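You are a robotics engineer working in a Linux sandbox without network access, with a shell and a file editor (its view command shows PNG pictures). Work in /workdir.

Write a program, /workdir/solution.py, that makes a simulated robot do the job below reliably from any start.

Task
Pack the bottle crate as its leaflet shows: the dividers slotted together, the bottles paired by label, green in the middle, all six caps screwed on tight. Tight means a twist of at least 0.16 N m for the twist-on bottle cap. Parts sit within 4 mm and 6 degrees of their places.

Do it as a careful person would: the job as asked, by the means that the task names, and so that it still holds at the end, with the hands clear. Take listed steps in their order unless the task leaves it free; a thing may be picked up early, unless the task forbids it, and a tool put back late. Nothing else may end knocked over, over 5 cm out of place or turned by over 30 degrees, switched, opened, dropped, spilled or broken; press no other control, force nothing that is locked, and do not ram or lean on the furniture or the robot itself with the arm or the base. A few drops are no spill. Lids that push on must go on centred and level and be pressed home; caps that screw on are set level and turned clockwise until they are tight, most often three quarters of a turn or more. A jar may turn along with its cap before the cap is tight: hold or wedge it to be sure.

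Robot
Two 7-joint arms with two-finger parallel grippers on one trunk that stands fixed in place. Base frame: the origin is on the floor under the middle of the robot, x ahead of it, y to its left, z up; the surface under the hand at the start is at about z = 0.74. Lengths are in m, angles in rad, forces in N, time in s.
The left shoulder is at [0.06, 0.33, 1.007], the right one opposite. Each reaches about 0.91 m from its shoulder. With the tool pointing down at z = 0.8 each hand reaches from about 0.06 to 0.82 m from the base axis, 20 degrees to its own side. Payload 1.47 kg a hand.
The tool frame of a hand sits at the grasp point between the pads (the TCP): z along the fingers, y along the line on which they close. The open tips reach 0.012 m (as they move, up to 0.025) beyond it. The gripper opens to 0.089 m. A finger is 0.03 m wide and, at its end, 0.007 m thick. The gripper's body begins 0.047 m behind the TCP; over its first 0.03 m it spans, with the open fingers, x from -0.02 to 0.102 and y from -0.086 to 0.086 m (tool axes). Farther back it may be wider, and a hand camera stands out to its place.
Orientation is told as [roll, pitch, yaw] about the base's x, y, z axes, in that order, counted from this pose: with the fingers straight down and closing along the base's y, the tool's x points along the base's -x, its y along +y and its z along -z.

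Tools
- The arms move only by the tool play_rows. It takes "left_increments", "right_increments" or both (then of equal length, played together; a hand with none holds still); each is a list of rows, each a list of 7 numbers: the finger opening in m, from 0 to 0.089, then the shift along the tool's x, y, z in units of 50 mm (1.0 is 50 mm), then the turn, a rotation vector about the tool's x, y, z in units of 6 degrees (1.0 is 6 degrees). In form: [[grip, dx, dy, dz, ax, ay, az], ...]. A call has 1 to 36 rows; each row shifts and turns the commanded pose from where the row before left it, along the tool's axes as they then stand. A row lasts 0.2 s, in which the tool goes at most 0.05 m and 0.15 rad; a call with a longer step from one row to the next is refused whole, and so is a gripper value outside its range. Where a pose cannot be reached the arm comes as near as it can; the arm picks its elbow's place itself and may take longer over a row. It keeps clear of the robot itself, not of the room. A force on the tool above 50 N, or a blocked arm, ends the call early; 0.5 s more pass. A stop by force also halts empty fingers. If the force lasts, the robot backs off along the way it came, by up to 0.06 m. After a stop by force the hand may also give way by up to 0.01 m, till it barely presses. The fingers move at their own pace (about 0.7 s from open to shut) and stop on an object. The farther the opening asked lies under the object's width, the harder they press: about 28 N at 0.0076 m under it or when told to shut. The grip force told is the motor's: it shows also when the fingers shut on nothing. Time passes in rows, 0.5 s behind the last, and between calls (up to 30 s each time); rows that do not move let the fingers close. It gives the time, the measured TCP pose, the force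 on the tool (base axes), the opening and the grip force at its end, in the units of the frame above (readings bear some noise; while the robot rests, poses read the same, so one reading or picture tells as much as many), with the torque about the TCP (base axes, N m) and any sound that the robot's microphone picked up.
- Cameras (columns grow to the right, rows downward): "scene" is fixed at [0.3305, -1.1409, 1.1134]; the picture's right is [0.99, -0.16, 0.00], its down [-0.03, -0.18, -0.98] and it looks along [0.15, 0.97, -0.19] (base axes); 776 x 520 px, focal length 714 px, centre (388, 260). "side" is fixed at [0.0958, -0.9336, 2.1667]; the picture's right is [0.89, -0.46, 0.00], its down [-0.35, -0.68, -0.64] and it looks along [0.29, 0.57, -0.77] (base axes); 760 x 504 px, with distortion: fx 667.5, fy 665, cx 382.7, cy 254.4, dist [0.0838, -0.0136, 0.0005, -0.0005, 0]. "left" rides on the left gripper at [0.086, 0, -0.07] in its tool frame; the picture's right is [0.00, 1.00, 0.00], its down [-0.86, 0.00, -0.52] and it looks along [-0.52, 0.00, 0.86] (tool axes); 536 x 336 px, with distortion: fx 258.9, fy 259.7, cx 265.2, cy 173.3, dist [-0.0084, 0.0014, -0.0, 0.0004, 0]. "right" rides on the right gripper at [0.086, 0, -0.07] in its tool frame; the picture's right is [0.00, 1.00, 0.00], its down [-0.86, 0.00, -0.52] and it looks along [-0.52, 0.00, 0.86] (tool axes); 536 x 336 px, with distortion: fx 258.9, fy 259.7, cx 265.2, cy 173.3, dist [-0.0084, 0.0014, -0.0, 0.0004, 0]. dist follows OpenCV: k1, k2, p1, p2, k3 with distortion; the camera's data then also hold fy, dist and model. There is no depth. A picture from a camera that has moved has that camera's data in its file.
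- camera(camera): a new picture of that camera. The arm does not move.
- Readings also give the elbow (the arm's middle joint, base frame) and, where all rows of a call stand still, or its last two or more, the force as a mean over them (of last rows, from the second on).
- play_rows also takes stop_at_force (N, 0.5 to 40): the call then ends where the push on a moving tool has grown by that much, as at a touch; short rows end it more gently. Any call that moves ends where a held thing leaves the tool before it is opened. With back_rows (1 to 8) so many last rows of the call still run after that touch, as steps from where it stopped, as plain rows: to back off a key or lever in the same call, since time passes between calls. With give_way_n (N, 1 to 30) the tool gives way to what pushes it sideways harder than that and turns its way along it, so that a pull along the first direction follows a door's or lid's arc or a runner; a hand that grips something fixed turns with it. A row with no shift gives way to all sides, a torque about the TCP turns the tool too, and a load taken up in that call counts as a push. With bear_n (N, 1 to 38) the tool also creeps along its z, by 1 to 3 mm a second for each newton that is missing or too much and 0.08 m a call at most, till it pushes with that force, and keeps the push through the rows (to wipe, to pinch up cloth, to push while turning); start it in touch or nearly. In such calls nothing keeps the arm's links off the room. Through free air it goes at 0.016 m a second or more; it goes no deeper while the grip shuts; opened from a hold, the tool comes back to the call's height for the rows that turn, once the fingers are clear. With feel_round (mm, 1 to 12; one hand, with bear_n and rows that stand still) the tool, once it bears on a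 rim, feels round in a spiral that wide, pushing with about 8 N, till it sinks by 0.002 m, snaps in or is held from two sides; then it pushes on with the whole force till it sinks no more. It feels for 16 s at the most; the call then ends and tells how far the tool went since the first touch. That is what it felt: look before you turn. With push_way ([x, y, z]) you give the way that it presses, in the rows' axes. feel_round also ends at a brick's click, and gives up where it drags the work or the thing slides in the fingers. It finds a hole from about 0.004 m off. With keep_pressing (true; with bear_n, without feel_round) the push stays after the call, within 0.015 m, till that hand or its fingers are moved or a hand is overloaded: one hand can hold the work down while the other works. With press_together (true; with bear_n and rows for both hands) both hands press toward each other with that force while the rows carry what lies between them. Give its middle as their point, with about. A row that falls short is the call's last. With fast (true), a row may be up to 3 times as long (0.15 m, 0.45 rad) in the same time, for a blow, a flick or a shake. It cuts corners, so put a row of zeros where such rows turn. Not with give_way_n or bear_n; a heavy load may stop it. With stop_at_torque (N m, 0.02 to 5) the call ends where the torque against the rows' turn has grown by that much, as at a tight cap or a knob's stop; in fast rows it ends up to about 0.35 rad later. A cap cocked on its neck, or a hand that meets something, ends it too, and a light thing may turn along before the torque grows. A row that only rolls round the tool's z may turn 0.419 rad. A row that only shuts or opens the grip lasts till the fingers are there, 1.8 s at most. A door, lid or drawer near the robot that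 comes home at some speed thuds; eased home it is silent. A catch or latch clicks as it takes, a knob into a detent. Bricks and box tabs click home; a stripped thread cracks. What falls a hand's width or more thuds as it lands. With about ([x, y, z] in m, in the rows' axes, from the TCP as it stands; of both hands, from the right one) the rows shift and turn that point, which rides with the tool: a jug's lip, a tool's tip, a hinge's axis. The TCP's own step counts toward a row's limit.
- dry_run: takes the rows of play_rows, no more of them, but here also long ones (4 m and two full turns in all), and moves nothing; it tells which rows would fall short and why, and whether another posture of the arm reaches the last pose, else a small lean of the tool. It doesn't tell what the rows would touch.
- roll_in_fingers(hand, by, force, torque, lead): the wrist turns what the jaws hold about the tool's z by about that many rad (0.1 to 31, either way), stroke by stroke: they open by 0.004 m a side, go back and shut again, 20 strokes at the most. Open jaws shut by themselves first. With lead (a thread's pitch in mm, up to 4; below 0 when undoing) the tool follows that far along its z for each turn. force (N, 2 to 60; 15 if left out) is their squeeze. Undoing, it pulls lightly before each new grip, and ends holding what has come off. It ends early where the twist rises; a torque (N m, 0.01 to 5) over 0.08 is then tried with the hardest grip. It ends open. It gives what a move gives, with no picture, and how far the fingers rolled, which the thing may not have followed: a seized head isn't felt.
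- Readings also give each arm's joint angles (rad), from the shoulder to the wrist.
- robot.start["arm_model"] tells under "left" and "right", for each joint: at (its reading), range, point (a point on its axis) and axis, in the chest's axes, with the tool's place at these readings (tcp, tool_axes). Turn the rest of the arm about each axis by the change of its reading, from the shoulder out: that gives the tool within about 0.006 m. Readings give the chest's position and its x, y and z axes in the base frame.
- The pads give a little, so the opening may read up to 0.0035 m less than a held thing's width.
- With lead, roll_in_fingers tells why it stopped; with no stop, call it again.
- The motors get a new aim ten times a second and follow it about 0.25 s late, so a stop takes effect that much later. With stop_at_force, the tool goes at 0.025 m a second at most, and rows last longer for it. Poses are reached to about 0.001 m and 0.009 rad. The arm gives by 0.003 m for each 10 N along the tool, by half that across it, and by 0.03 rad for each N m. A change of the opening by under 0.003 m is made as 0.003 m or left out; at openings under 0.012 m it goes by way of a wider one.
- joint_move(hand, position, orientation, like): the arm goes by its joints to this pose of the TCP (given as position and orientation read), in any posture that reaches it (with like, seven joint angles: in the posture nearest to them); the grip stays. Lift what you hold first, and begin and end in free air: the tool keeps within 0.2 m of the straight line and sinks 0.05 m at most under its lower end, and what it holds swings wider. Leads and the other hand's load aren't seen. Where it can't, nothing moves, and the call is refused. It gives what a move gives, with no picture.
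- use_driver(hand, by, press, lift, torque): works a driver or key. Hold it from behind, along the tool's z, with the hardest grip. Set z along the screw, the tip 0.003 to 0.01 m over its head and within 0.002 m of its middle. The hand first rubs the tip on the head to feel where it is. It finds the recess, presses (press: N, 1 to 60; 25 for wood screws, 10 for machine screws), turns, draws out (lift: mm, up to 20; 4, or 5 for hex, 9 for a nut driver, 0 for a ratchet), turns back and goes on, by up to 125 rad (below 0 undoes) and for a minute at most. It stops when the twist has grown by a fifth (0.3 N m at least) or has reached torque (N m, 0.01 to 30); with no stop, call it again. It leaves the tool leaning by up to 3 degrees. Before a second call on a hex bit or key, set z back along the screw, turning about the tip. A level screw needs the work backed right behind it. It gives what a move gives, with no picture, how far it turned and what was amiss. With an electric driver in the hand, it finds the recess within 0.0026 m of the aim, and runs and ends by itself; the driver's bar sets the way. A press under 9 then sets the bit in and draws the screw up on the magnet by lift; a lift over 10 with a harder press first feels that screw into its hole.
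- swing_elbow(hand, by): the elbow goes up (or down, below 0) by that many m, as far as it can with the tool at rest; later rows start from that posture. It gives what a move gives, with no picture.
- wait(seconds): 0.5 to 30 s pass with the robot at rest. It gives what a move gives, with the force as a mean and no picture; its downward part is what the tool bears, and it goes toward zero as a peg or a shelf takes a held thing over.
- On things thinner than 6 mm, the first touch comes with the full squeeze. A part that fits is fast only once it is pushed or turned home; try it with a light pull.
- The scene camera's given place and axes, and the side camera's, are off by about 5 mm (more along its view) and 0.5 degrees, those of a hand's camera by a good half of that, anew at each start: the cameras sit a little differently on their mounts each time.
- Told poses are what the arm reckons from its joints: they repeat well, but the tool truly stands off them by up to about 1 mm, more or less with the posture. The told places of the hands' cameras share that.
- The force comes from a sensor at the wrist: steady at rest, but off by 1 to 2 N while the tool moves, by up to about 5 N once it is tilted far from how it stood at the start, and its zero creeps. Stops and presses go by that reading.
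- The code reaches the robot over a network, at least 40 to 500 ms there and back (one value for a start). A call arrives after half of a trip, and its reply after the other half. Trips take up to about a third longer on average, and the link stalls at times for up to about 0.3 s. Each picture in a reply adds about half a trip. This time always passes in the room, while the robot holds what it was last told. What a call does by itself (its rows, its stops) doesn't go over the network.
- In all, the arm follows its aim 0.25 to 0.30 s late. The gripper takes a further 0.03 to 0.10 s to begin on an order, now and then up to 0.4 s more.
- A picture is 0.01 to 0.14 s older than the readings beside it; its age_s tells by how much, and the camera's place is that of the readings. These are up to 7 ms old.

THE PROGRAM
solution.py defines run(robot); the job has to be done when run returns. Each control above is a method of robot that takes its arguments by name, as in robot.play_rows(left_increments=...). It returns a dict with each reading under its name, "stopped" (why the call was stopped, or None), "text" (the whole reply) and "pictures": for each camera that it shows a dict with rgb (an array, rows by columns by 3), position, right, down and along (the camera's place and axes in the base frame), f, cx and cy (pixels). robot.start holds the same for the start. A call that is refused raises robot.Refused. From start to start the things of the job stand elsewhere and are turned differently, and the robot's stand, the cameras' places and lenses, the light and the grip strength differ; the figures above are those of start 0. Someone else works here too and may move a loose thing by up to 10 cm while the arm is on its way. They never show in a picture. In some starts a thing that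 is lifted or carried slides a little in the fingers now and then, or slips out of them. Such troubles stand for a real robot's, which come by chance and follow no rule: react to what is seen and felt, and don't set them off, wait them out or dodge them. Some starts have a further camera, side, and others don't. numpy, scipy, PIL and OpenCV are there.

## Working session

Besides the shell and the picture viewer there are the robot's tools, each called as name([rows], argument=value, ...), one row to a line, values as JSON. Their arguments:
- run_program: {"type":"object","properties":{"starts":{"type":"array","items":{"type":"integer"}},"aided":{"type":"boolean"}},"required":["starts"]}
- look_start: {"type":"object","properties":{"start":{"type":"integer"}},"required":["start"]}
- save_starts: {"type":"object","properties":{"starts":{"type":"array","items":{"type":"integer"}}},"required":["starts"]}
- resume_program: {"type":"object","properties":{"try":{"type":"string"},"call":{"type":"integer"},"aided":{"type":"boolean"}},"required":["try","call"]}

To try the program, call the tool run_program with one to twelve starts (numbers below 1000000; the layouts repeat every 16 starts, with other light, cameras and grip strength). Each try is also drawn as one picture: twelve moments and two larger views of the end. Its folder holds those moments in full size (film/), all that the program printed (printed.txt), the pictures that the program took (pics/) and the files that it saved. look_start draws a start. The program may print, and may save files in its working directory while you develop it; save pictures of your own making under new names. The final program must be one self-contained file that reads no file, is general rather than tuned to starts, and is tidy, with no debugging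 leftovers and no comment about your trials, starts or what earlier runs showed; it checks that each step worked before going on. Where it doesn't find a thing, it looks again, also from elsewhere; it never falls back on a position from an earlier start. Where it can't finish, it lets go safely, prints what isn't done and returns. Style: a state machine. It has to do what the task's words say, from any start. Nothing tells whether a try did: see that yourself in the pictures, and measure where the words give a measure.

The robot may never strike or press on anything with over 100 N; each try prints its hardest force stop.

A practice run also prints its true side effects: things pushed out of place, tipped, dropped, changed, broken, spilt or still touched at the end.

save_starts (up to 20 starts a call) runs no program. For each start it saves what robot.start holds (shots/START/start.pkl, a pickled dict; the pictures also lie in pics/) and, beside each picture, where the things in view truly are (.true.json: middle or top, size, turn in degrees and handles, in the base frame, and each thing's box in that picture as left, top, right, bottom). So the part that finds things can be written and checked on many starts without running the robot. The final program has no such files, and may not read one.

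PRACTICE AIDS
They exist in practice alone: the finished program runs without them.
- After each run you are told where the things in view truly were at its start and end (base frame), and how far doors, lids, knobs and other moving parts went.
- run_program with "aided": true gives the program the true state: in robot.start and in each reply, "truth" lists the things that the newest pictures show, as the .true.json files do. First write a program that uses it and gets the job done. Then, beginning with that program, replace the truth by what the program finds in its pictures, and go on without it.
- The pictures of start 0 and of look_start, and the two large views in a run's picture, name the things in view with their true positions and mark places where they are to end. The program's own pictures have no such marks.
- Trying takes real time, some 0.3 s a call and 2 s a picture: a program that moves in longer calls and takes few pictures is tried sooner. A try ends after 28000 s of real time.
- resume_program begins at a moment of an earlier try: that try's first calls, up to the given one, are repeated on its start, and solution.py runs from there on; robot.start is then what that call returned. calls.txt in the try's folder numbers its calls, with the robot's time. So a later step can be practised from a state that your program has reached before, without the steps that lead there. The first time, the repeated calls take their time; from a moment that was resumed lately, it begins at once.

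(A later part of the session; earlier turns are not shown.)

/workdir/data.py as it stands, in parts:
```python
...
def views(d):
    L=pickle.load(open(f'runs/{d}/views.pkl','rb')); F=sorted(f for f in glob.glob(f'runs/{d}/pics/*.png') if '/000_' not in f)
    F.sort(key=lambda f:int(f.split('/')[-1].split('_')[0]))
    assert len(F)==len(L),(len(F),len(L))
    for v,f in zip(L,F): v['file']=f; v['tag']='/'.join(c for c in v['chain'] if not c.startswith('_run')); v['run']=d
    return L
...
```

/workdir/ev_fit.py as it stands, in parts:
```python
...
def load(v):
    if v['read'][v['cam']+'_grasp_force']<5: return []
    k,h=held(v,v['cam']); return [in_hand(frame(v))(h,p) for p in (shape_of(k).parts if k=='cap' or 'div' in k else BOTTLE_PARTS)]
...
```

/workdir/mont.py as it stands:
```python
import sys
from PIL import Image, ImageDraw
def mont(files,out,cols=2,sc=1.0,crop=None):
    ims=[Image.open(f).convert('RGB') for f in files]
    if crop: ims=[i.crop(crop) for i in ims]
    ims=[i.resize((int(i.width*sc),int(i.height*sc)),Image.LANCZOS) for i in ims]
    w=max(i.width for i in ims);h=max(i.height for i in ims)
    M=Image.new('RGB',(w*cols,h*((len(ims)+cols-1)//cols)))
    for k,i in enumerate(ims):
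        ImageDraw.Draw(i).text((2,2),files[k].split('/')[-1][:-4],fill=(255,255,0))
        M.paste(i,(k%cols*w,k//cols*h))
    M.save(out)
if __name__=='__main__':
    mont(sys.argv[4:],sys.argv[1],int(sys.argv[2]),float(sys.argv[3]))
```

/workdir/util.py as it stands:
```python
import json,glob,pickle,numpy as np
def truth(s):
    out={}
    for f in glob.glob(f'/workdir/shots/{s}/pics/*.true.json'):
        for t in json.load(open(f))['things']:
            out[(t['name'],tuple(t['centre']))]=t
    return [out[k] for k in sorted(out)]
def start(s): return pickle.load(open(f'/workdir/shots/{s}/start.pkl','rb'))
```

```bash
cd /workdir && awk '$1>=345 && $1<=505' runs/013_start46/printed.txt | grep -v stroke | grep -v grasp | cut -c1-190 | grep -E " R |PIC|rouble|^[A-Z]" | head -50; grep -E "^[A-Z_]+:" runs/013_start46/printed.txt | cut -c1-200 | head; python3 - <<'E'
from ev import *
L=views('013_start46'); v=[v for v in L if v['n']==351][0]; print(v['world']['crate'],v['world']['rack'])
E
ls runs/013_start46/film
```

```text
345 605 start_cap/home_in/travel/move R [0.4503, 0.0823, 0.993] [0, 0, -1] F [-0.7, 0.6, -0.2] T [-0.11, -0.12, 0.01] w 0.0399 28.0 
346 606 start_cap/home_in/travel/move R [0.4555, 0.1071, 0.9971] [0, 0, 14] F [-0.4, 0.2, 0.1] T [-0.03, -0.08, -0.01] w 0.0399 27.5 
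347 PIC right start_cap/home_in held? twist-on bottle cap [ 0.6 -0.  19.1] tilt 1
348 608 start_cap/settle/move R [0.4584, 0.1054, 0.9358] [0, 0, 13] F [-0.5, 0.2, 0.2] T [-0.03, -0.09, 0.0] w 0.0399 27.8 
349 609 start_cap/settle/move R [0.4603, 0.1066, 0.9351] [0, 0, 13] F [-0.4, 0.4, 0.1] T [-0.05, -0.07, 0.0] w 0.0399 27.9 
350 610 start_cap/settle/move R [0.4597, 0.1058, 0.935] [0, 0, 13] F [-0.5, 0.3, 0.2] T [-0.05, -0.08, 0.0] w 0.0399 27.6 
351 PIC right start_cap held? twist-on bottle cap [ 0.6  0.4 19. ] tilt 0
352 613 start_cap/move R [0.4594, 0.1054, 0.9116] [0, 0, 13] F [-0.4, 0.4, 0.5] T [-0.03, -0.08, 0.0] w 0.0399 27.8 stopped in row 11 (right hand): TOUCH
353 617 start_cap/roll R [0.4602, 0.1055, 0.9097] [0, 0, 133] F [-1.5, -0.7, 4.9] T [-0.08, -0.11, 0.03] w 0.0399 28.1 
354 619 start_cap/jaws R [0.4602, 0.1054, 0.9098] [0, 0, 132] F [-0.4, 0.4, 0.1] T [-0.06, -0.08, 0.01] w 0.0514 0.0 
355 620 start_cap/move R [0.4597, 0.1058, 0.9465] [0, 0, 133] F [-0.5, 0.5, -0.2] T [-0.08, -0.08, 0.0] w 0.0514 0.1 
356 621 start_cap/move R [0.4596, 0.1059, 0.9909] [0, 0, 133] F [-0.3, 0.4, -0.5] T [-0.06, -0.06, 0.01] w 0.0889 0.1 
357 PIC right start_cap 
358 623 tighten_cap/home_in/travel/move R [0.5724, 0.1018, 0.9918] [0, 0, 128] F [-0.8, 1.1, 0.0] T [-0.15, -0.12, 0.0] w 0.0889 0.1 
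359 PIC right tighten_cap/home_in 
365 PIC right tighten_cap 
366 637 tighten_cap/reach_down/settle/move R [0.584, 0.1087, 0.9428] [0, 0, 128] F [-0.5, 0.4, 0.5] T [-0.06, -0.09, 0.0] w 0.0514 0.0 
367 638 tighten_cap/reach_down/settle/move R [0.5835, 0.1074, 0.944] [0, 0, 127] F [-0.6, 0.3, 0.0] T [-0.05, -0.1, 0.0] w 0.0514 0.1 
368 639 tighten_cap/reach_down/settle/move R [0.5842, 0.106, 0.946] [0, 0, 127] F [-0.6, 0.4, 0.1] T [-0.08, -0.1, 0.0] w 0.0514 0.0 
369 641 tighten_cap/reach_down/move R [0.5842, 0.1064, 0.9119] [0, 0, 127] F [-0.5, 0.3, 0.2] T [-0.05, -0.08, 0.0] w 0.0514 0.1 
377 654 tighten_cap/jaws R [0.5834, 0.1071, 0.912] [-1, 0, 98] F [-0.7, 0.2, 0.3] T [-0.04, -0.11, 0.01] w 0.0514 0.2 
378 655 tighten_cap/move R [0.584, 0.1072, 0.951] [0, 0, 98] F [-0.8, 0.0, 0.4] T [-0.02, -0.13, 0.0] w 0.0514 0.1 
381 660 tighten_cap/home_in/travel/move R [0.5207, 0.1072, 0.9954] [0, 0, 127] F [-0.7, 0.2, 0.5] T [-0.04, -0.11, 0.0] w 0.0889 0.2 
382 PIC right tighten_cap/home_in 
388 PIC right tighten_cap 
389 672 tighten_cap/reach_down/settle/move R [0.5209, 0.108, 0.9455] [0, 0, 127] F [-0.6, 0.3, 0.4] T [-0.05, -0.09, -0.01] w 0.0514 0.0 
390 673 tighten_cap/reach_down/settle/move R [0.52, 0.1073, 0.9458] [0, 0, 127] F [-0.7, 0.4, 0.1] T [-0.07, -0.12, 0.0] w 0.0514 0.0 
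391 675 tighten_cap/reach_down/move R [0.5198, 0.1074, 0.9107] [0, 0, 127] F [-0.6, 0.4, 0.1] T [-0.07, -0.1, 0.01] w 0.0514 0.1 
399 690 tighten_cap/jaws R [0.5198, 0.108, 0.9114] [0, 0, 89] F [0.0, -0.1, 0.4] T [-0.05, -0.09, 0.02] w 0.0514 0.0 
400 692 tighten_cap/move R [0.5195, 0.1082, 0.9508] [0, 0, 89] F [-0.9, 0.4, 0.4] T [-0.07, -0.14, 0.0] w 0.0514 0.1 
403 697 tighten_cap/home_in/travel/move R [0.4566, 0.1071, 0.9943] [0, 0, 128] F [-0.7, 0.0, 0.1] T [-0.02, -0.11, 0.0] w 0.0889 0.0 
404 PIC right tighten_cap/home_in 
410 PIC right tighten_cap 
411 709 tighten_cap/reach_down/settle/move R [0.4602, 0.1069, 0.9456] [0, 0, 127] F [-0.3, 0.5, 0.2] T [-0.07, -0.06, -0.01] w 0.0514 0.0 
412 711 tighten_cap/reach_down/move R [0.4606, 0.1069, 0.9108] [0, 0, 127] F [-0.6, 0.4, 0.2] T [-0.07, -0.1, 0.0] w 0.0514 0.1 
418 722 tighten_cap/jaws R [0.4595, 0.1068, 0.9107] [0, 0, 100] F [-1.2, 0.4, 0.0] T [-0.06, -0.09, 0.0] w 0.0514 0.1 
419 723 tighten_cap/move R [0.4597, 0.107, 0.9495] [0, 0, 100] F [-0.8, 0.6, -0.4] T [-0.1, -0.13, -0.01] w 0.0514 0.1 
423 734 tighten_cap/park/travel/move R [0.3985, -0.4201, 1.0789] [0, 0, 100] F [-0.4, 0.6, 0.0] T [-0.11, -0.07, 0.0] w 0.0514 0.1 
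425 PIC left tighten_cap/home_in 
426 748 tighten_cap/travel/move R [0.5823, -0.0652, 0.8672] [128, 90, 38] F [-0.4, -1.3, 3.6] T [-0.54, 0.05, -0.03] w 0.0549 0.1 
427 749 tighten_cap/settle/move R [0.5822, -0.0204, 0.8662] [118, 90, 28] F [0.2, -1.4, 3.2] T [-0.48, 0.05, 0.05] w 0.0549 0.2 
428 750 tighten_cap/settle/move R [0.5832, -0.0195, 0.8675] [107, 90, 17] F [-0.1, -1.0, 3.1] T [-0.46, 0.05, 0.0] w 0.0549 0.1 
429 753 tighten_cap/move R [0.5839, 0.031, 0.8679] [132, 90, 42] F [0.8, -1.7, 3.1] T [-0.4, 0.06, 0.06] w 0.0549 0.1 the right wrist leant on something, up to 7 N
431 PIC left tighten_cap 
442 775 tighten_cap/release_side/jaws R [0.584, 0.0308, 0.8678] [140, 90, 49] F [1.0, -1.0, 3.1] T [-0.44, 0.06, 0.02] w 0.0542 0.1 
443 777 tighten_cap/release_side/move R [0.5824, -0.0687, 0.8683] [138, 90, 47] F [0.2, -0.9, 3.1] T [-0.46, 0.06, 0.04] w 0.0542 0.1 
445 PIC left tighten_cap/home_in 
446 782 tighten_cap/travel/move R [0.5214, -0.0642, 0.8678] [150, 90, 59] F [0.0, -1.0, 3.2] T [-0.48, 0.06, 0.04] w 0.0542 0.1 
447 783 tighten_cap/settle/move R [0.5226, -0.0189, 0.8679] [149, 90, 58] F [0.0, -0.9, 3.1] T [-0.47, 0.05, 0.03] w 0.0542 0.1 
448 784 tighten_cap/settle/move R [0.5211, -0.02, 0.8672] [138, 90, 48] F [0.1, -0.9, 2.9] T [-0.45, 0.05, 0.04] w 0.0542 0.0 
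INSPECT: the right hand fell short by 0.011 m and 0.03 rad
INSPECT: the right hand fell short by 0.060 m and 0.34 rad
INSPECT: the right hand fell short by 0.009 m and 0.01 rad
INSPECT: the right hand fell short by 0.009 m and 0.01 rad
INSPECT: the right hand fell short by 0.008 m and 0.02 rad
INSPECT: the right hand fell short by 0.060 m and 0.35 rad
INSPECT: the right hand fell short by 0.059 m and 0.35 rad
[0.52 0.08 0.  ] [ 0.68 -0.23  0.49]
00_0s.png
01_38s.png
02_79s.png
03_122s.png
04_181s.png
05_258s.png
06_323s.png
07_449s.png
08_623s.png
09_770s.png
10_904s.png
11_1038s.png
```

```bash
cd /workdir && grep -hoE "the (left|right) [a-z ]+(leant|struck|hit|touch)[^|]*" runs/01[23]*/printed.txt | sed 's/[0-9]\+/N/g' | sort | uniq -c; for f in runs/01[23]*/printed.txt; do sed -E 's/^.* w [0-9.-]+ [0-9.-]+ //' $f | grep -vE "PIC|^\s*$|held divider|troubles" ; done | sed 's/[0-9.]\+/N/g' | cut -c1-150 | sort | uniq -c | sort -rn | head -30; python3 mont.py pics/m.png 2 1.0 runs/013_start46/film/08_623s.png runs/013_start46/film/09_770s.png; cat kin.py iktest.py
```

```text
      3 the right wrist leant on something, up to N N
     63 stopped in row N (right hand): TOUCH
     49 stopped in row N (left hand): TOUCH
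     19 stopped in row N (right hand): the torque grew by the amount asked; the commanded pose is now the measured one
     19 stopped in row N (left hand): the torque grew by the amount asked; the commanded pose is now the measured one
     12 right hand out of reach, approached as far as the arm can: row N (row N: joint N, N at its end (N is at the shoulder); short by N m and N rad)
      8 INSPECT: the right hand fell short by N m and N rad
      7 TAKE_CAP: there is no free place on the table
      6 RECOVER: the right hand fell short by N m and N rad
      5 right hand out of reach, approached as far as the arm can: row N (row N: joint N at its end (N is at the shoulder); short by N m and N rad)
      4 The crate is packed and all six caps are tightN
      3 the right wrist leant on something, up to N N
      3 Not done: N dividers to fit, N bottles to place, N caps to screw tight, and the last checkN
      1 stopped in row N (left hand): the held thing left the tool; the commanded pose is now the measured one
      1 right hand out of reach, approached as far as the arm can: row N (row N: the arm is stretched; short by N m and N rad)
      1 The hands are not clear: the right hand fell short by N m and N rad
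      1 TIGHTEN_CAP: the right hand fell short by N m and N rad
      1 TIGHTEN_CAP: the holding fingers met something
      1 SET_CRATE: the fingers met something on their way down
      1 SET_CRATE: the cap thing is not seen
      1 PLACE_BOTTLE: stopped in row N (left hand): the held thing left the tool; the commanded pose is now the measured one
import numpy as np
from scipy.spatial.transform import Rotation as Rot
def fk(m,q):
    R=np.eye(3); t=np.zeros(3); pts=[]; ax=[]
    for i in range(7):
        p=np.array(m['point'][i]); pts.append(R@p+t+[0,0,1.007]); ax.append(R@m['axis'][i])
        Q=Rot.from_rotvec(np.array(m['axis'][i])*(q[i]-m['at'][i])).as_matrix()
        t=t+R@(p-Q@p); R=R@Q
    return np.array(pts),R@m['tcp']+t+[0,0,1.007],R@np.array(m['tool_axes']).T,np.array(ax)
from util import *; from kin import *; import solution as S
from scipy.optimize import least_squares
M=start(0)['arm_model']; print(M['left']['range'])
def ik(h,pose,q0):
    R=S.tool_axes(*pose[3:])
    def f(q):
        pts,p,A,_=fk(M[h],q); return np.r_[(p-pose[:3])*3,Rot.from_matrix(R.T@A).as_rotvec(),0.05*q[2]]
    r=least_squares(f,q0); return np.round(r.x,2),round(r.cost,5),np.round(fk(M[h],r.x)[0][[3,5]],2).tolist()
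for h,s in(('left',1),('right',-1)):
    for x,y,z in((0.4,0.42,1.08),(0.47,0.42,1.08),(0.52,0.42,1.08),(0.52,0.42,1.05)):
        print(h,x,y,z,*ik(h,[x,y*s,z,np.pi*s,0],[0,0,0,2,0,1.2,0]))
    for x,y,z in((0.5,0.25,1.02),(0.63,0.05,0.87),(0.4,0.05,0.87),(0.45,0.25,0.87),(0.5,-0.08,0.87)):
        for q5 in(-1.5,1.5):
            r=ik(h,[x,y*s,z,np.pi/2*s,np.pi/2],[0,0,0,2,q5,1.4,-1.5])
            if r[0][5]>0: print(h,'hold',x,y,z,*r)
for d in('012_start2','013_start19','013_start24','013_start27'):
    L=pickle.load(open(f'runs/{d}/views.pkl','rb'))
    for v in [v for v in L if v['chain'][-1]=='tighten_cap'][::3]:
        h='left' if v['cam']=='right' else 'right'; print(d,h,np.round(v['read'][h+'_position'],2),np.round(v['read'][h+'_joint angles'],1))
```

View /workdir/pics/m.png

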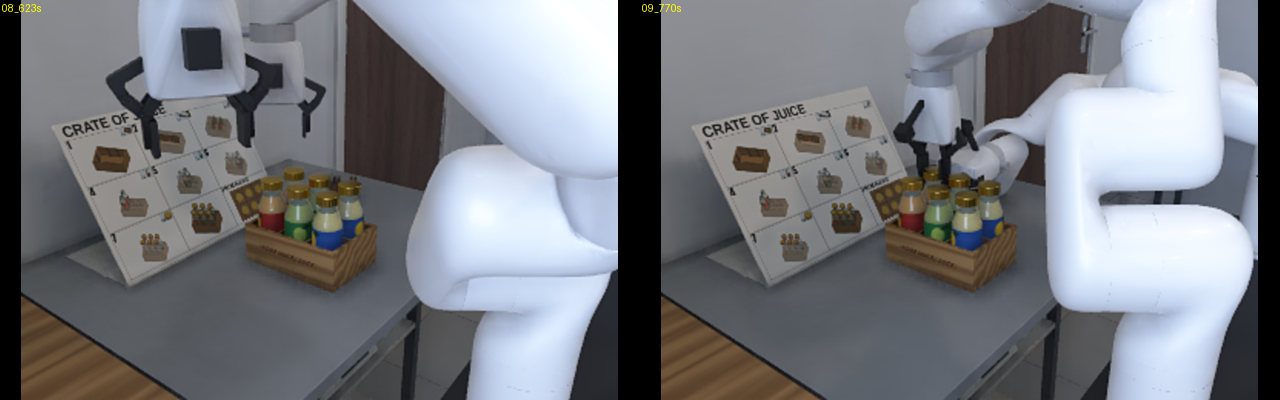

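```bash
cd /workdir && grep -c leant runs/01[23]*/printed.txt; python3 iktest.py | cut -c1-150; python3 - <<'E'
from util import *; from kin import *
M=start(0)['arm_model']
for d in('012_start2','013_start19','013_start24','013_start27','013_start46','013_start21'):
    L=pickle.load(open(f'runs/{d}/views.pkl','rb'))
    for v in [v for v in L if v['chain'][-1]=='tighten_cap'][::3]:
        h='left' if v['cam']=='right' else 'right'; q=v['read'][h+'_joint angles']; P=fk(M[h],q)[0]; print(d,h,np.round(q,1),np.round(P[3:,2],3))
E
```

```text
runs/012_start2/printed.txt:0
runs/013_start19/printed.txt:0
runs/013_start21/printed.txt:2
runs/013_start24/printed.txt:0
runs/013_start27/printed.txt:0
runs/013_start46/printed.txt:1
runs/013_start7/printed.txt:0
[[-3.05433, 3.05433], [-2.02458, 2.05949], [-3.05433, 3.05433], [-0.05236, 3.15905], [-3.05433, 3.05433], [-1.65806, 3.10669], [-3.05433, 3.05433]]
left 0.4 0.42 1.08 [-0.26 -0.43  0.    2.13 -0.    1.44 -0.26] 0.0 [[-0.01, 0.31, 1.3], [0.33, 0.4, 1.33]]
left 0.47 0.42 1.08 [-0.22 -0.2   0.    1.93  0.    1.41 -0.22] 0.0 [[0.05, 0.33, 1.3], [0.4, 0.4, 1.33]]
left 0.52 0.42 1.08 [-0.19 -0.03 -0.    1.76  0.    1.42 -0.19] 0.0 [[0.1, 0.34, 1.3], [0.45, 0.41, 1.33]]
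left 0.52 0.42 1.05 [-0.19 -0.04 -0.    1.84  0.    1.33 -0.19] 0.0 [[0.1, 0.34, 1.3], [0.45, 0.41, 1.3]]
left hold 0.5 0.25 1.02 [-2.38 -1.41  1.52  2.19  2.6   2.99 -1.96] 0.0029 [[0.3, 0.17, 1.06], [0.43, 0.5, 1.05]]
left hold 0.5 0.25 1.02 [-0.4   0.29 -0.    2.1   1.27  1.84 -2.43] 0.0 [[0.18, 0.38, 1.27], [0.45, 0.5, 1.08]]
left hold 0.63 0.05 0.87 [ 0.06  0.86 -0.    1.63  1.62  1.53 -2.5 ] 0.0 [[0.32, 0.31, 1.16], [0.58, 0.3, 0.93]]
left hold 0.63 0.05 0.87 [ 0.06  0.86  0.    1.63  1.62  1.53 -2.5 ] 0.0 [[0.32, 0.31, 1.16], [0.58, 0.3, 0.93]]
left hold 0.4 0.05 0.87 [ 0.12 -3.14 -0.    4.52  1.55  1.45 -1.38] 0.0 [[0.01, 0.34, 0.71], [0.33, 0.3, 0.86]]
left hold 0.4 0.05 0.87 [ 0.1   0.4  -0.    2.49  1.67  1.55 -2.89] 0.0 [[0.22, 0.31, 1.26], [0.38, 0.3, 0.94]]
left hold 0.45 0.25 0.87 [ 2.69 -0.91  0.    4.81  4.37  1.88 -2.43] 0.0 [[0.24, 0.42, 1.23], [0.4, 0.5, 0.93]]
left hold 0.45 0.25 0.87 [-0.43  0.55  0.    2.2   1.17  1.73 -2.79] 0.0 [[0.24, 0.41, 1.23], [0.42, 0.5, 0.94]]
left hold 0.5 -0.08 0.87 [ 0.38  0.64  0.    2.04  1.91  1.4  -2.71] 0.0 [[0.26, 0.25, 1.21], [0.47, 0.17, 0.94]]
left hold 0.5 -0.08 0.87 [ 0.38  0.64  0.    2.04  1.91  1.4  -2.71] 0.0 [[0.26, 0.25, 1.21], [0.47, 0.17, 0.94]]
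right 0.4 0.42 1.08 [-0.26 -0.43  0.    2.13 -0.    1.44 -0.26] 0.0 [[-0.01, -0.31, 1.3], [0.33, -0.4, 1.33]]
right 0.47 0.42 1.08 [-0.22 -0.2  -0.    1.93 -0.    1.41 -0.22] 0.0 [[0.05, -0.33, 1.3], [0.4, -0.4, 1.33]]
right 0.52 0.42 1.08 [-0.19 -0.03 -0.    1.76 -0.    1.42 -0.19] 0.0 [[0.1, -0.34, 1.3], [0.45, -0.41, 1.33]]
right 0.52 0.42 1.05 [-0.19 -0.04 -0.    1.84 -0.    1.33 -0.19] 0.0 [[0.1, -0.34, 1.3], [0.45, -0.41, 1.3]]
right hold 0.5 0.25 1.02 [-2.38 -1.41  1.52  2.19  2.6   2.99 -1.96] 0.0029 [[0.31, -0.17, 1.06], [0.43, -0.5, 1.05]]
right hold 0.5 0.25 1.02 [-0.4   0.29 -0.    2.1   1.27  1.84 -2.43] 0.0 [[0.18, -0.38, 1.27], [0.45, -0.5, 1.08]]
right hold 0.63 0.05 0.87 [ 0.06  0.86 -0.    1.63  1.62  1.53 -2.5 ] 0.0 [[0.32, -0.31, 1.16], [0.58, -0.3, 0.93]]
right hold 0.63 0.05 0.87 [ 0.06  0.86  0.    1.63  1.62  1.53 -2.5 ] 0.0 [[0.32, -0.31, 1.16], [0.58, -0.3, 0.93]]
right hold 0.4 0.05 0.87 [ 0.12 -3.14  0.    4.52  1.55  1.45 -1.38] 0.0 [[0.01, -0.34, 0.71], [0.33, -0.3, 0.86]]
right hold 0.4 0.05 0.87 [ 0.1   0.4   0.    2.49  1.67  1.55 -2.89] 0.0 [[0.22, -0.31, 1.26], [0.38, -0.3, 0.94]]
right hold 0.45 0.25 0.87 [ 2.69 -0.91 -0.    4.81  4.37  1.88 -2.43] 0.0 [[0.24, -0.42, 1.23], [0.4, -0.5, 0.93]]
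right hold 0.45 0.25 0.87 [-0.43  0.55 -0.    2.2   1.17  1.73 -2.79] 0.0 [[0.24, -0.41, 1.23], [0.42, -0.5, 0.94]]
right hold 0.5 -0.08 0.87 [ 0.38  0.64  0.    2.04  1.91  1.4  -2.71] 0.0 [[0.26, -0.25, 1.21], [0.47, -0.17, 0.94]]
right hold 0.5 -0.08 0.87 [ 0.38  0.64 -0.    2.04  1.91  1.4  -2.71] 0.0 [[0.26, -0.25, 1.21], [0.47, -0.17, 0.94]]
012_start2 left [0.63 0.05 0.87] [-0.3  0.9  0.5  1.6  1.3  1.3 -2.5]
012_start2 right [ 0.63 -0.04  0.87] [ 2.7 -1.  -2.4  1.6  1.2  1.1 -2.4]
013_start19 left [0.63 0.06 0.87] [ 0.5  1.  -0.6  1.7  1.9  1.9 -2.5]
013_start19 right [ 0.63 -0.03  0.87] [ 2.3 -1.8 -1.7  1.7 -0.1  0.6 -1.7]
013_start24 left [0.63 0.04 0.87] [ 0.   0.9  0.   1.6  1.6  1.5 -2.5]
013_start24 right [ 0.63 -0.05  0.87] [-0.4  1.   0.7  1.6  1.2  1.1 -2.4]
013_start27 left [0.6  0.09 0.87] [-0.2  0.8  0.2  1.8  1.4  1.4 -2.5]
013_start27 right [ 0.61 -0.    0.87] [ 2.7 -1.  -2.4  1.7  1.3  1.  -2.5]
012_start2 left [-0.3  0.9  0.5  1.6  1.3  1.3 -2.5] [1.14  0.927 0.927 0.867]
012_start2 right [ 2.7 -1.  -2.4  1.6  1.2  1.1 -2.4] [1.123 0.926 0.926 0.868]
013_start19 left [ 0.5  1.  -0.6  1.7  1.9  1.9 -2.5] [1.14  0.926 0.926 0.867]
013_start19 right [ 2.3 -1.8 -1.7  1.7 -0.1  0.6 -1.7] [0.935 0.88  0.88  0.867]
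013_start24 left [ 0.   0.9  0.   1.6  1.6  1.5 -2.5] [1.153 0.927 0.927 0.867]
013_start24 right [-0.4  1.   0.7  1.6  1.2  1.1 -2.4] [1.126 0.926 0.926 0.868]
013_start27 left [-0.2  0.8  0.2  1.8  1.4  1.4 -2.5] [1.17  0.93  0.93  0.867]
013_start27 right [ 2.7 -1.  -2.4  1.7  1.3  1.  -2.5] [1.13  0.928 0.928 0.867]
013_start46 left [-1.1  1.8  1.4  1.9 -0.2  0.7 -1.7] [0.933 0.878 0.878 0.867]
013_start46 right [ 0.1  1.4  0.2  1.1 -1.6 -1.3  0.7] [1.014 0.81  0.81  0.868]
013_start21 left [-0.3  1.1  0.6  1.4  1.1  1.3 -2.3] [1.098 0.919 0.919 0.868]
013_start21 right [ 2.7 -1.6 -2.2  1.1 -2.4 -1.   0.9] [0.975 0.819 0.819 0.867]
```

```bash
cd /workdir && python3 - <<'E'
from ev import *
np.set_printoptions(precision=1)
for d,h,n in(('013_start27','right',30),('013_start46','left',22)):
    for v in [v for v in views(d) if v['cam']==h][:n]: print(v['n'],v['tag'][-22:],'%.2f %.2f %.2f'%tuple(v['read'][h+'_position']),np.array(v['read'][h+'_joint angles']))
E
```

```text
9 survey/look_down 0.63 -0.14 1.10 [ 0.1  0.   0.2  1.8 -0.   0.7 -0. ]
11 survey/look_down 0.42 -0.19 1.10 [ 0.2 -0.8  0.2  2.5  0.2  0.9 -0.1]
13 ey/calibrate/look_down 0.57 0.16 0.97 [ 0.5  0.8  0.8  1.1 -1.1  1.4  1.6]
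15 ey/calibrate/look_down 0.64 0.07 0.97 [-0.2  1.2  1.4  1.1 -0.8  1.2 -0.8]
17 survey/calibrate 0.59 0.10 0.96 [ 0.3  1.1  1.3  0.7 -1.1  1.7 -2.4]
19 survey/calibrate 0.59 0.10 0.96 [ 0.3  1.1  1.2  0.7 -1.   1.7 -1.3]
21 survey/calibrate 0.59 0.10 0.96 [ 0.3  1.1  1.1  0.7 -0.9  1.7  0.3]
23 survey/calibrate 0.59 0.10 0.96 [ 0.3  1.   1.   0.7 -0.8  1.6  1.8]
39 ate/shift/take/home_in 0.47 0.06 0.93 [-1.6 -0.5  2.2  1.7  0.5  1.2  2.5]
44 set_crate/shift/take 0.47 0.06 0.77 [-1.7 -0.8  2.4  1.8  0.7  0.9  2.4]
51 ate/shift/take/home_in 0.62 -0.03 0.93 [-2.2 -0.7  2.5  1.3  0.4  1.3  0.4]
57 set_crate/shift/take 0.62 -0.03 0.77 [-2.3 -0.9  2.6  1.4  0.5  1.   0.3]
64 ate/shift/take/home_in 0.55 0.00 0.93 [-2.  -0.6  2.4  1.5  0.4  1.2  1.6]
68 set_crate/shift/take 0.55 0.01 0.77 [-2.  -0.8  2.5  1.7  0.6  0.9  1.5]
90 take_divider/look_down 0.63 -0.16 0.95 [-2.  -0.2  2.3  2.1  0.4  0.4 -0.3]
95 e_divider/grip_divider 0.74 -0.15 0.81 [-2.6 -1.1  2.5  0.9  0.6  1.3 -1.4]
103 fit_divider/home_in 0.54 0.05 0.97 [-1.8 -0.7  2.2  1.3  0.6  1.4  0.3]
109 fit_divider/look_down 0.48 0.00 0.95 [-0.6 -0.1  1.3  2.4  0.1  0.3 -0.1]
111 take_divider/look_down 0.63 -0.16 0.95 [-0.6  0.2  0.9  2.1 -0.5  0.3  0.3]
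117 e_divider/grip_divider 0.69 -0.17 0.81 [-0.3  1.   0.8  1.3 -0.7  1.2 -0.8]
125 fit_divider/home_in 0.57 0.07 0.97 [ 0.4  0.7  0.5  1.1 -0.3  1.4  2.4]
132 fit_divider/look_down 0.48 0.00 0.95 [-0.1 -0.   0.7  2.4  0.   0.3 -0. ]
134 take_divider/look_down 0.63 -0.16 0.95 [-0.2  0.2  0.5  2.2 -0.2  0.3  0.2]
139 e_divider/grip_divider 0.65 -0.16 0.81 [-0.2  0.7  0.6  1.6 -0.5  1.  -0.9]
147 fit_divider/home_in 0.51 0.07 0.97 [ 0.5  0.5  0.3  1.4 -0.1  1.3  2.4]
154 fit_divider/look_down 0.49 0.00 0.95 [ 0.3 -0.   0.4  2.4  0.   0.3 -0. ]
266 take_cap/take/home_in 0.51 -0.08 0.93 [ 0.1  0.2  0.4  1.9 -0.1  1.   2. ]
271 take_cap/take 0.51 -0.08 0.77 [ 0.1  0.5  0.4  2.1 -0.3  0.6  2.1]
275 start_cap/home_in 0.60 0.01 0.99 [ 0.1  0.8  1.   1.  -0.7  1.6 -2.2]
278 start_cap 0.60 0.01 0.93 [-0.   0.9  1.   1.2 -0.7  1.4 -2.2]
4 survey/look_down 0.43 0.26 1.10 [-0.1 -0.8  0.2  2.5  0.3  0.9 -0.2]
6 survey/look_down 0.69 0.30 1.10 [-0.3  0.1  0.3  1.7 -0.1  0.8  0. ]
26 ey/calibrate/look_down 0.51 0.14 0.97 [ 0.1 -0.   0.1  2.2  0.7  1.  -1.7]
28 ey/calibrate/look_down 0.45 0.04 0.97 [-0.8 -0.6  1.4  2.2  0.1  0.8  1.1]
30 survey/calibrate 0.51 0.07 0.96 [-1.5 -0.5  1.9  1.8  0.5  1.2  1.2]
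32 survey/calibrate 0.51 0.07 0.96 [-1.7 -0.3  2.2  1.8  0.3  1.2 -0.2]
34 survey/calibrate 0.51 0.07 0.96 [-1.9 -0.2  2.4  1.8  0.2  1.1 -1.7]
36 survey/calibrate 0.52 0.07 0.96 [-2.1 -0.2  2.5  1.8  0.1  1.1 -2.9]
62 fit_divider/see_hold 0.52 0.25 0.98 [-2.6 -0.5  2.2  2.   1.4  2.  -2.5]
85 fit_divider/see_hold 0.52 0.25 0.98 [-1.4  0.7  1.3  2.1  0.7  1.2 -2.1]
107 fit_divider/see_hold 0.52 0.25 0.99 [-1.4  0.7  1.3  2.1  0.8  1.2 -2.1]
121 ke_bottle/take/home_in 0.66 0.17 0.96 [-2.3 -0.3  2.5  1.8  0.3  0.7 -0.2]
127 take_bottle/take 0.66 0.17 0.89 [-2.4 -0.4  2.6  1.9  0.4  0.5 -0.3]
130 place_bottle/home_in 0.58 0.05 1.06 [-2.1 -0.1  2.5  1.8  0.1  0.9 -0.1]
138 place_bottle 0.58 0.05 1.00 [-2.1 -0.2  2.5  1.9  0.2  0.8 -0.1]
140 ke_bottle/take/home_in 0.45 0.42 0.96 [-2.6  0.6  2.4  2.6 -0.6  0.7  0.4]
146 take_bottle/take 0.45 0.42 0.89 [-2.6  0.4  2.3  2.7 -0.6  0.5  0.5]
149 place_bottle/home_in 0.58 0.11 1.06 [-2.  -0.   2.4  1.9  0.   0.9 -0. ]
158 place_bottle 0.58 0.11 1.00 [-2.  -0.1  2.4  2.   0.1  0.7 -0.1]
160 ke_bottle/take/home_in 0.42 0.29 0.96 [-2.4  0.7  2.6  2.7 -0.6  0.8  0.4]
164 take_bottle/take 0.42 0.29 0.89 [-2.5  0.5  2.5  2.8 -0.7  0.5  0.5]
167 place_bottle/home_in 0.52 0.05 1.06 [-2.   0.1  2.6  2.  -0.1  0.9  0. ]
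```

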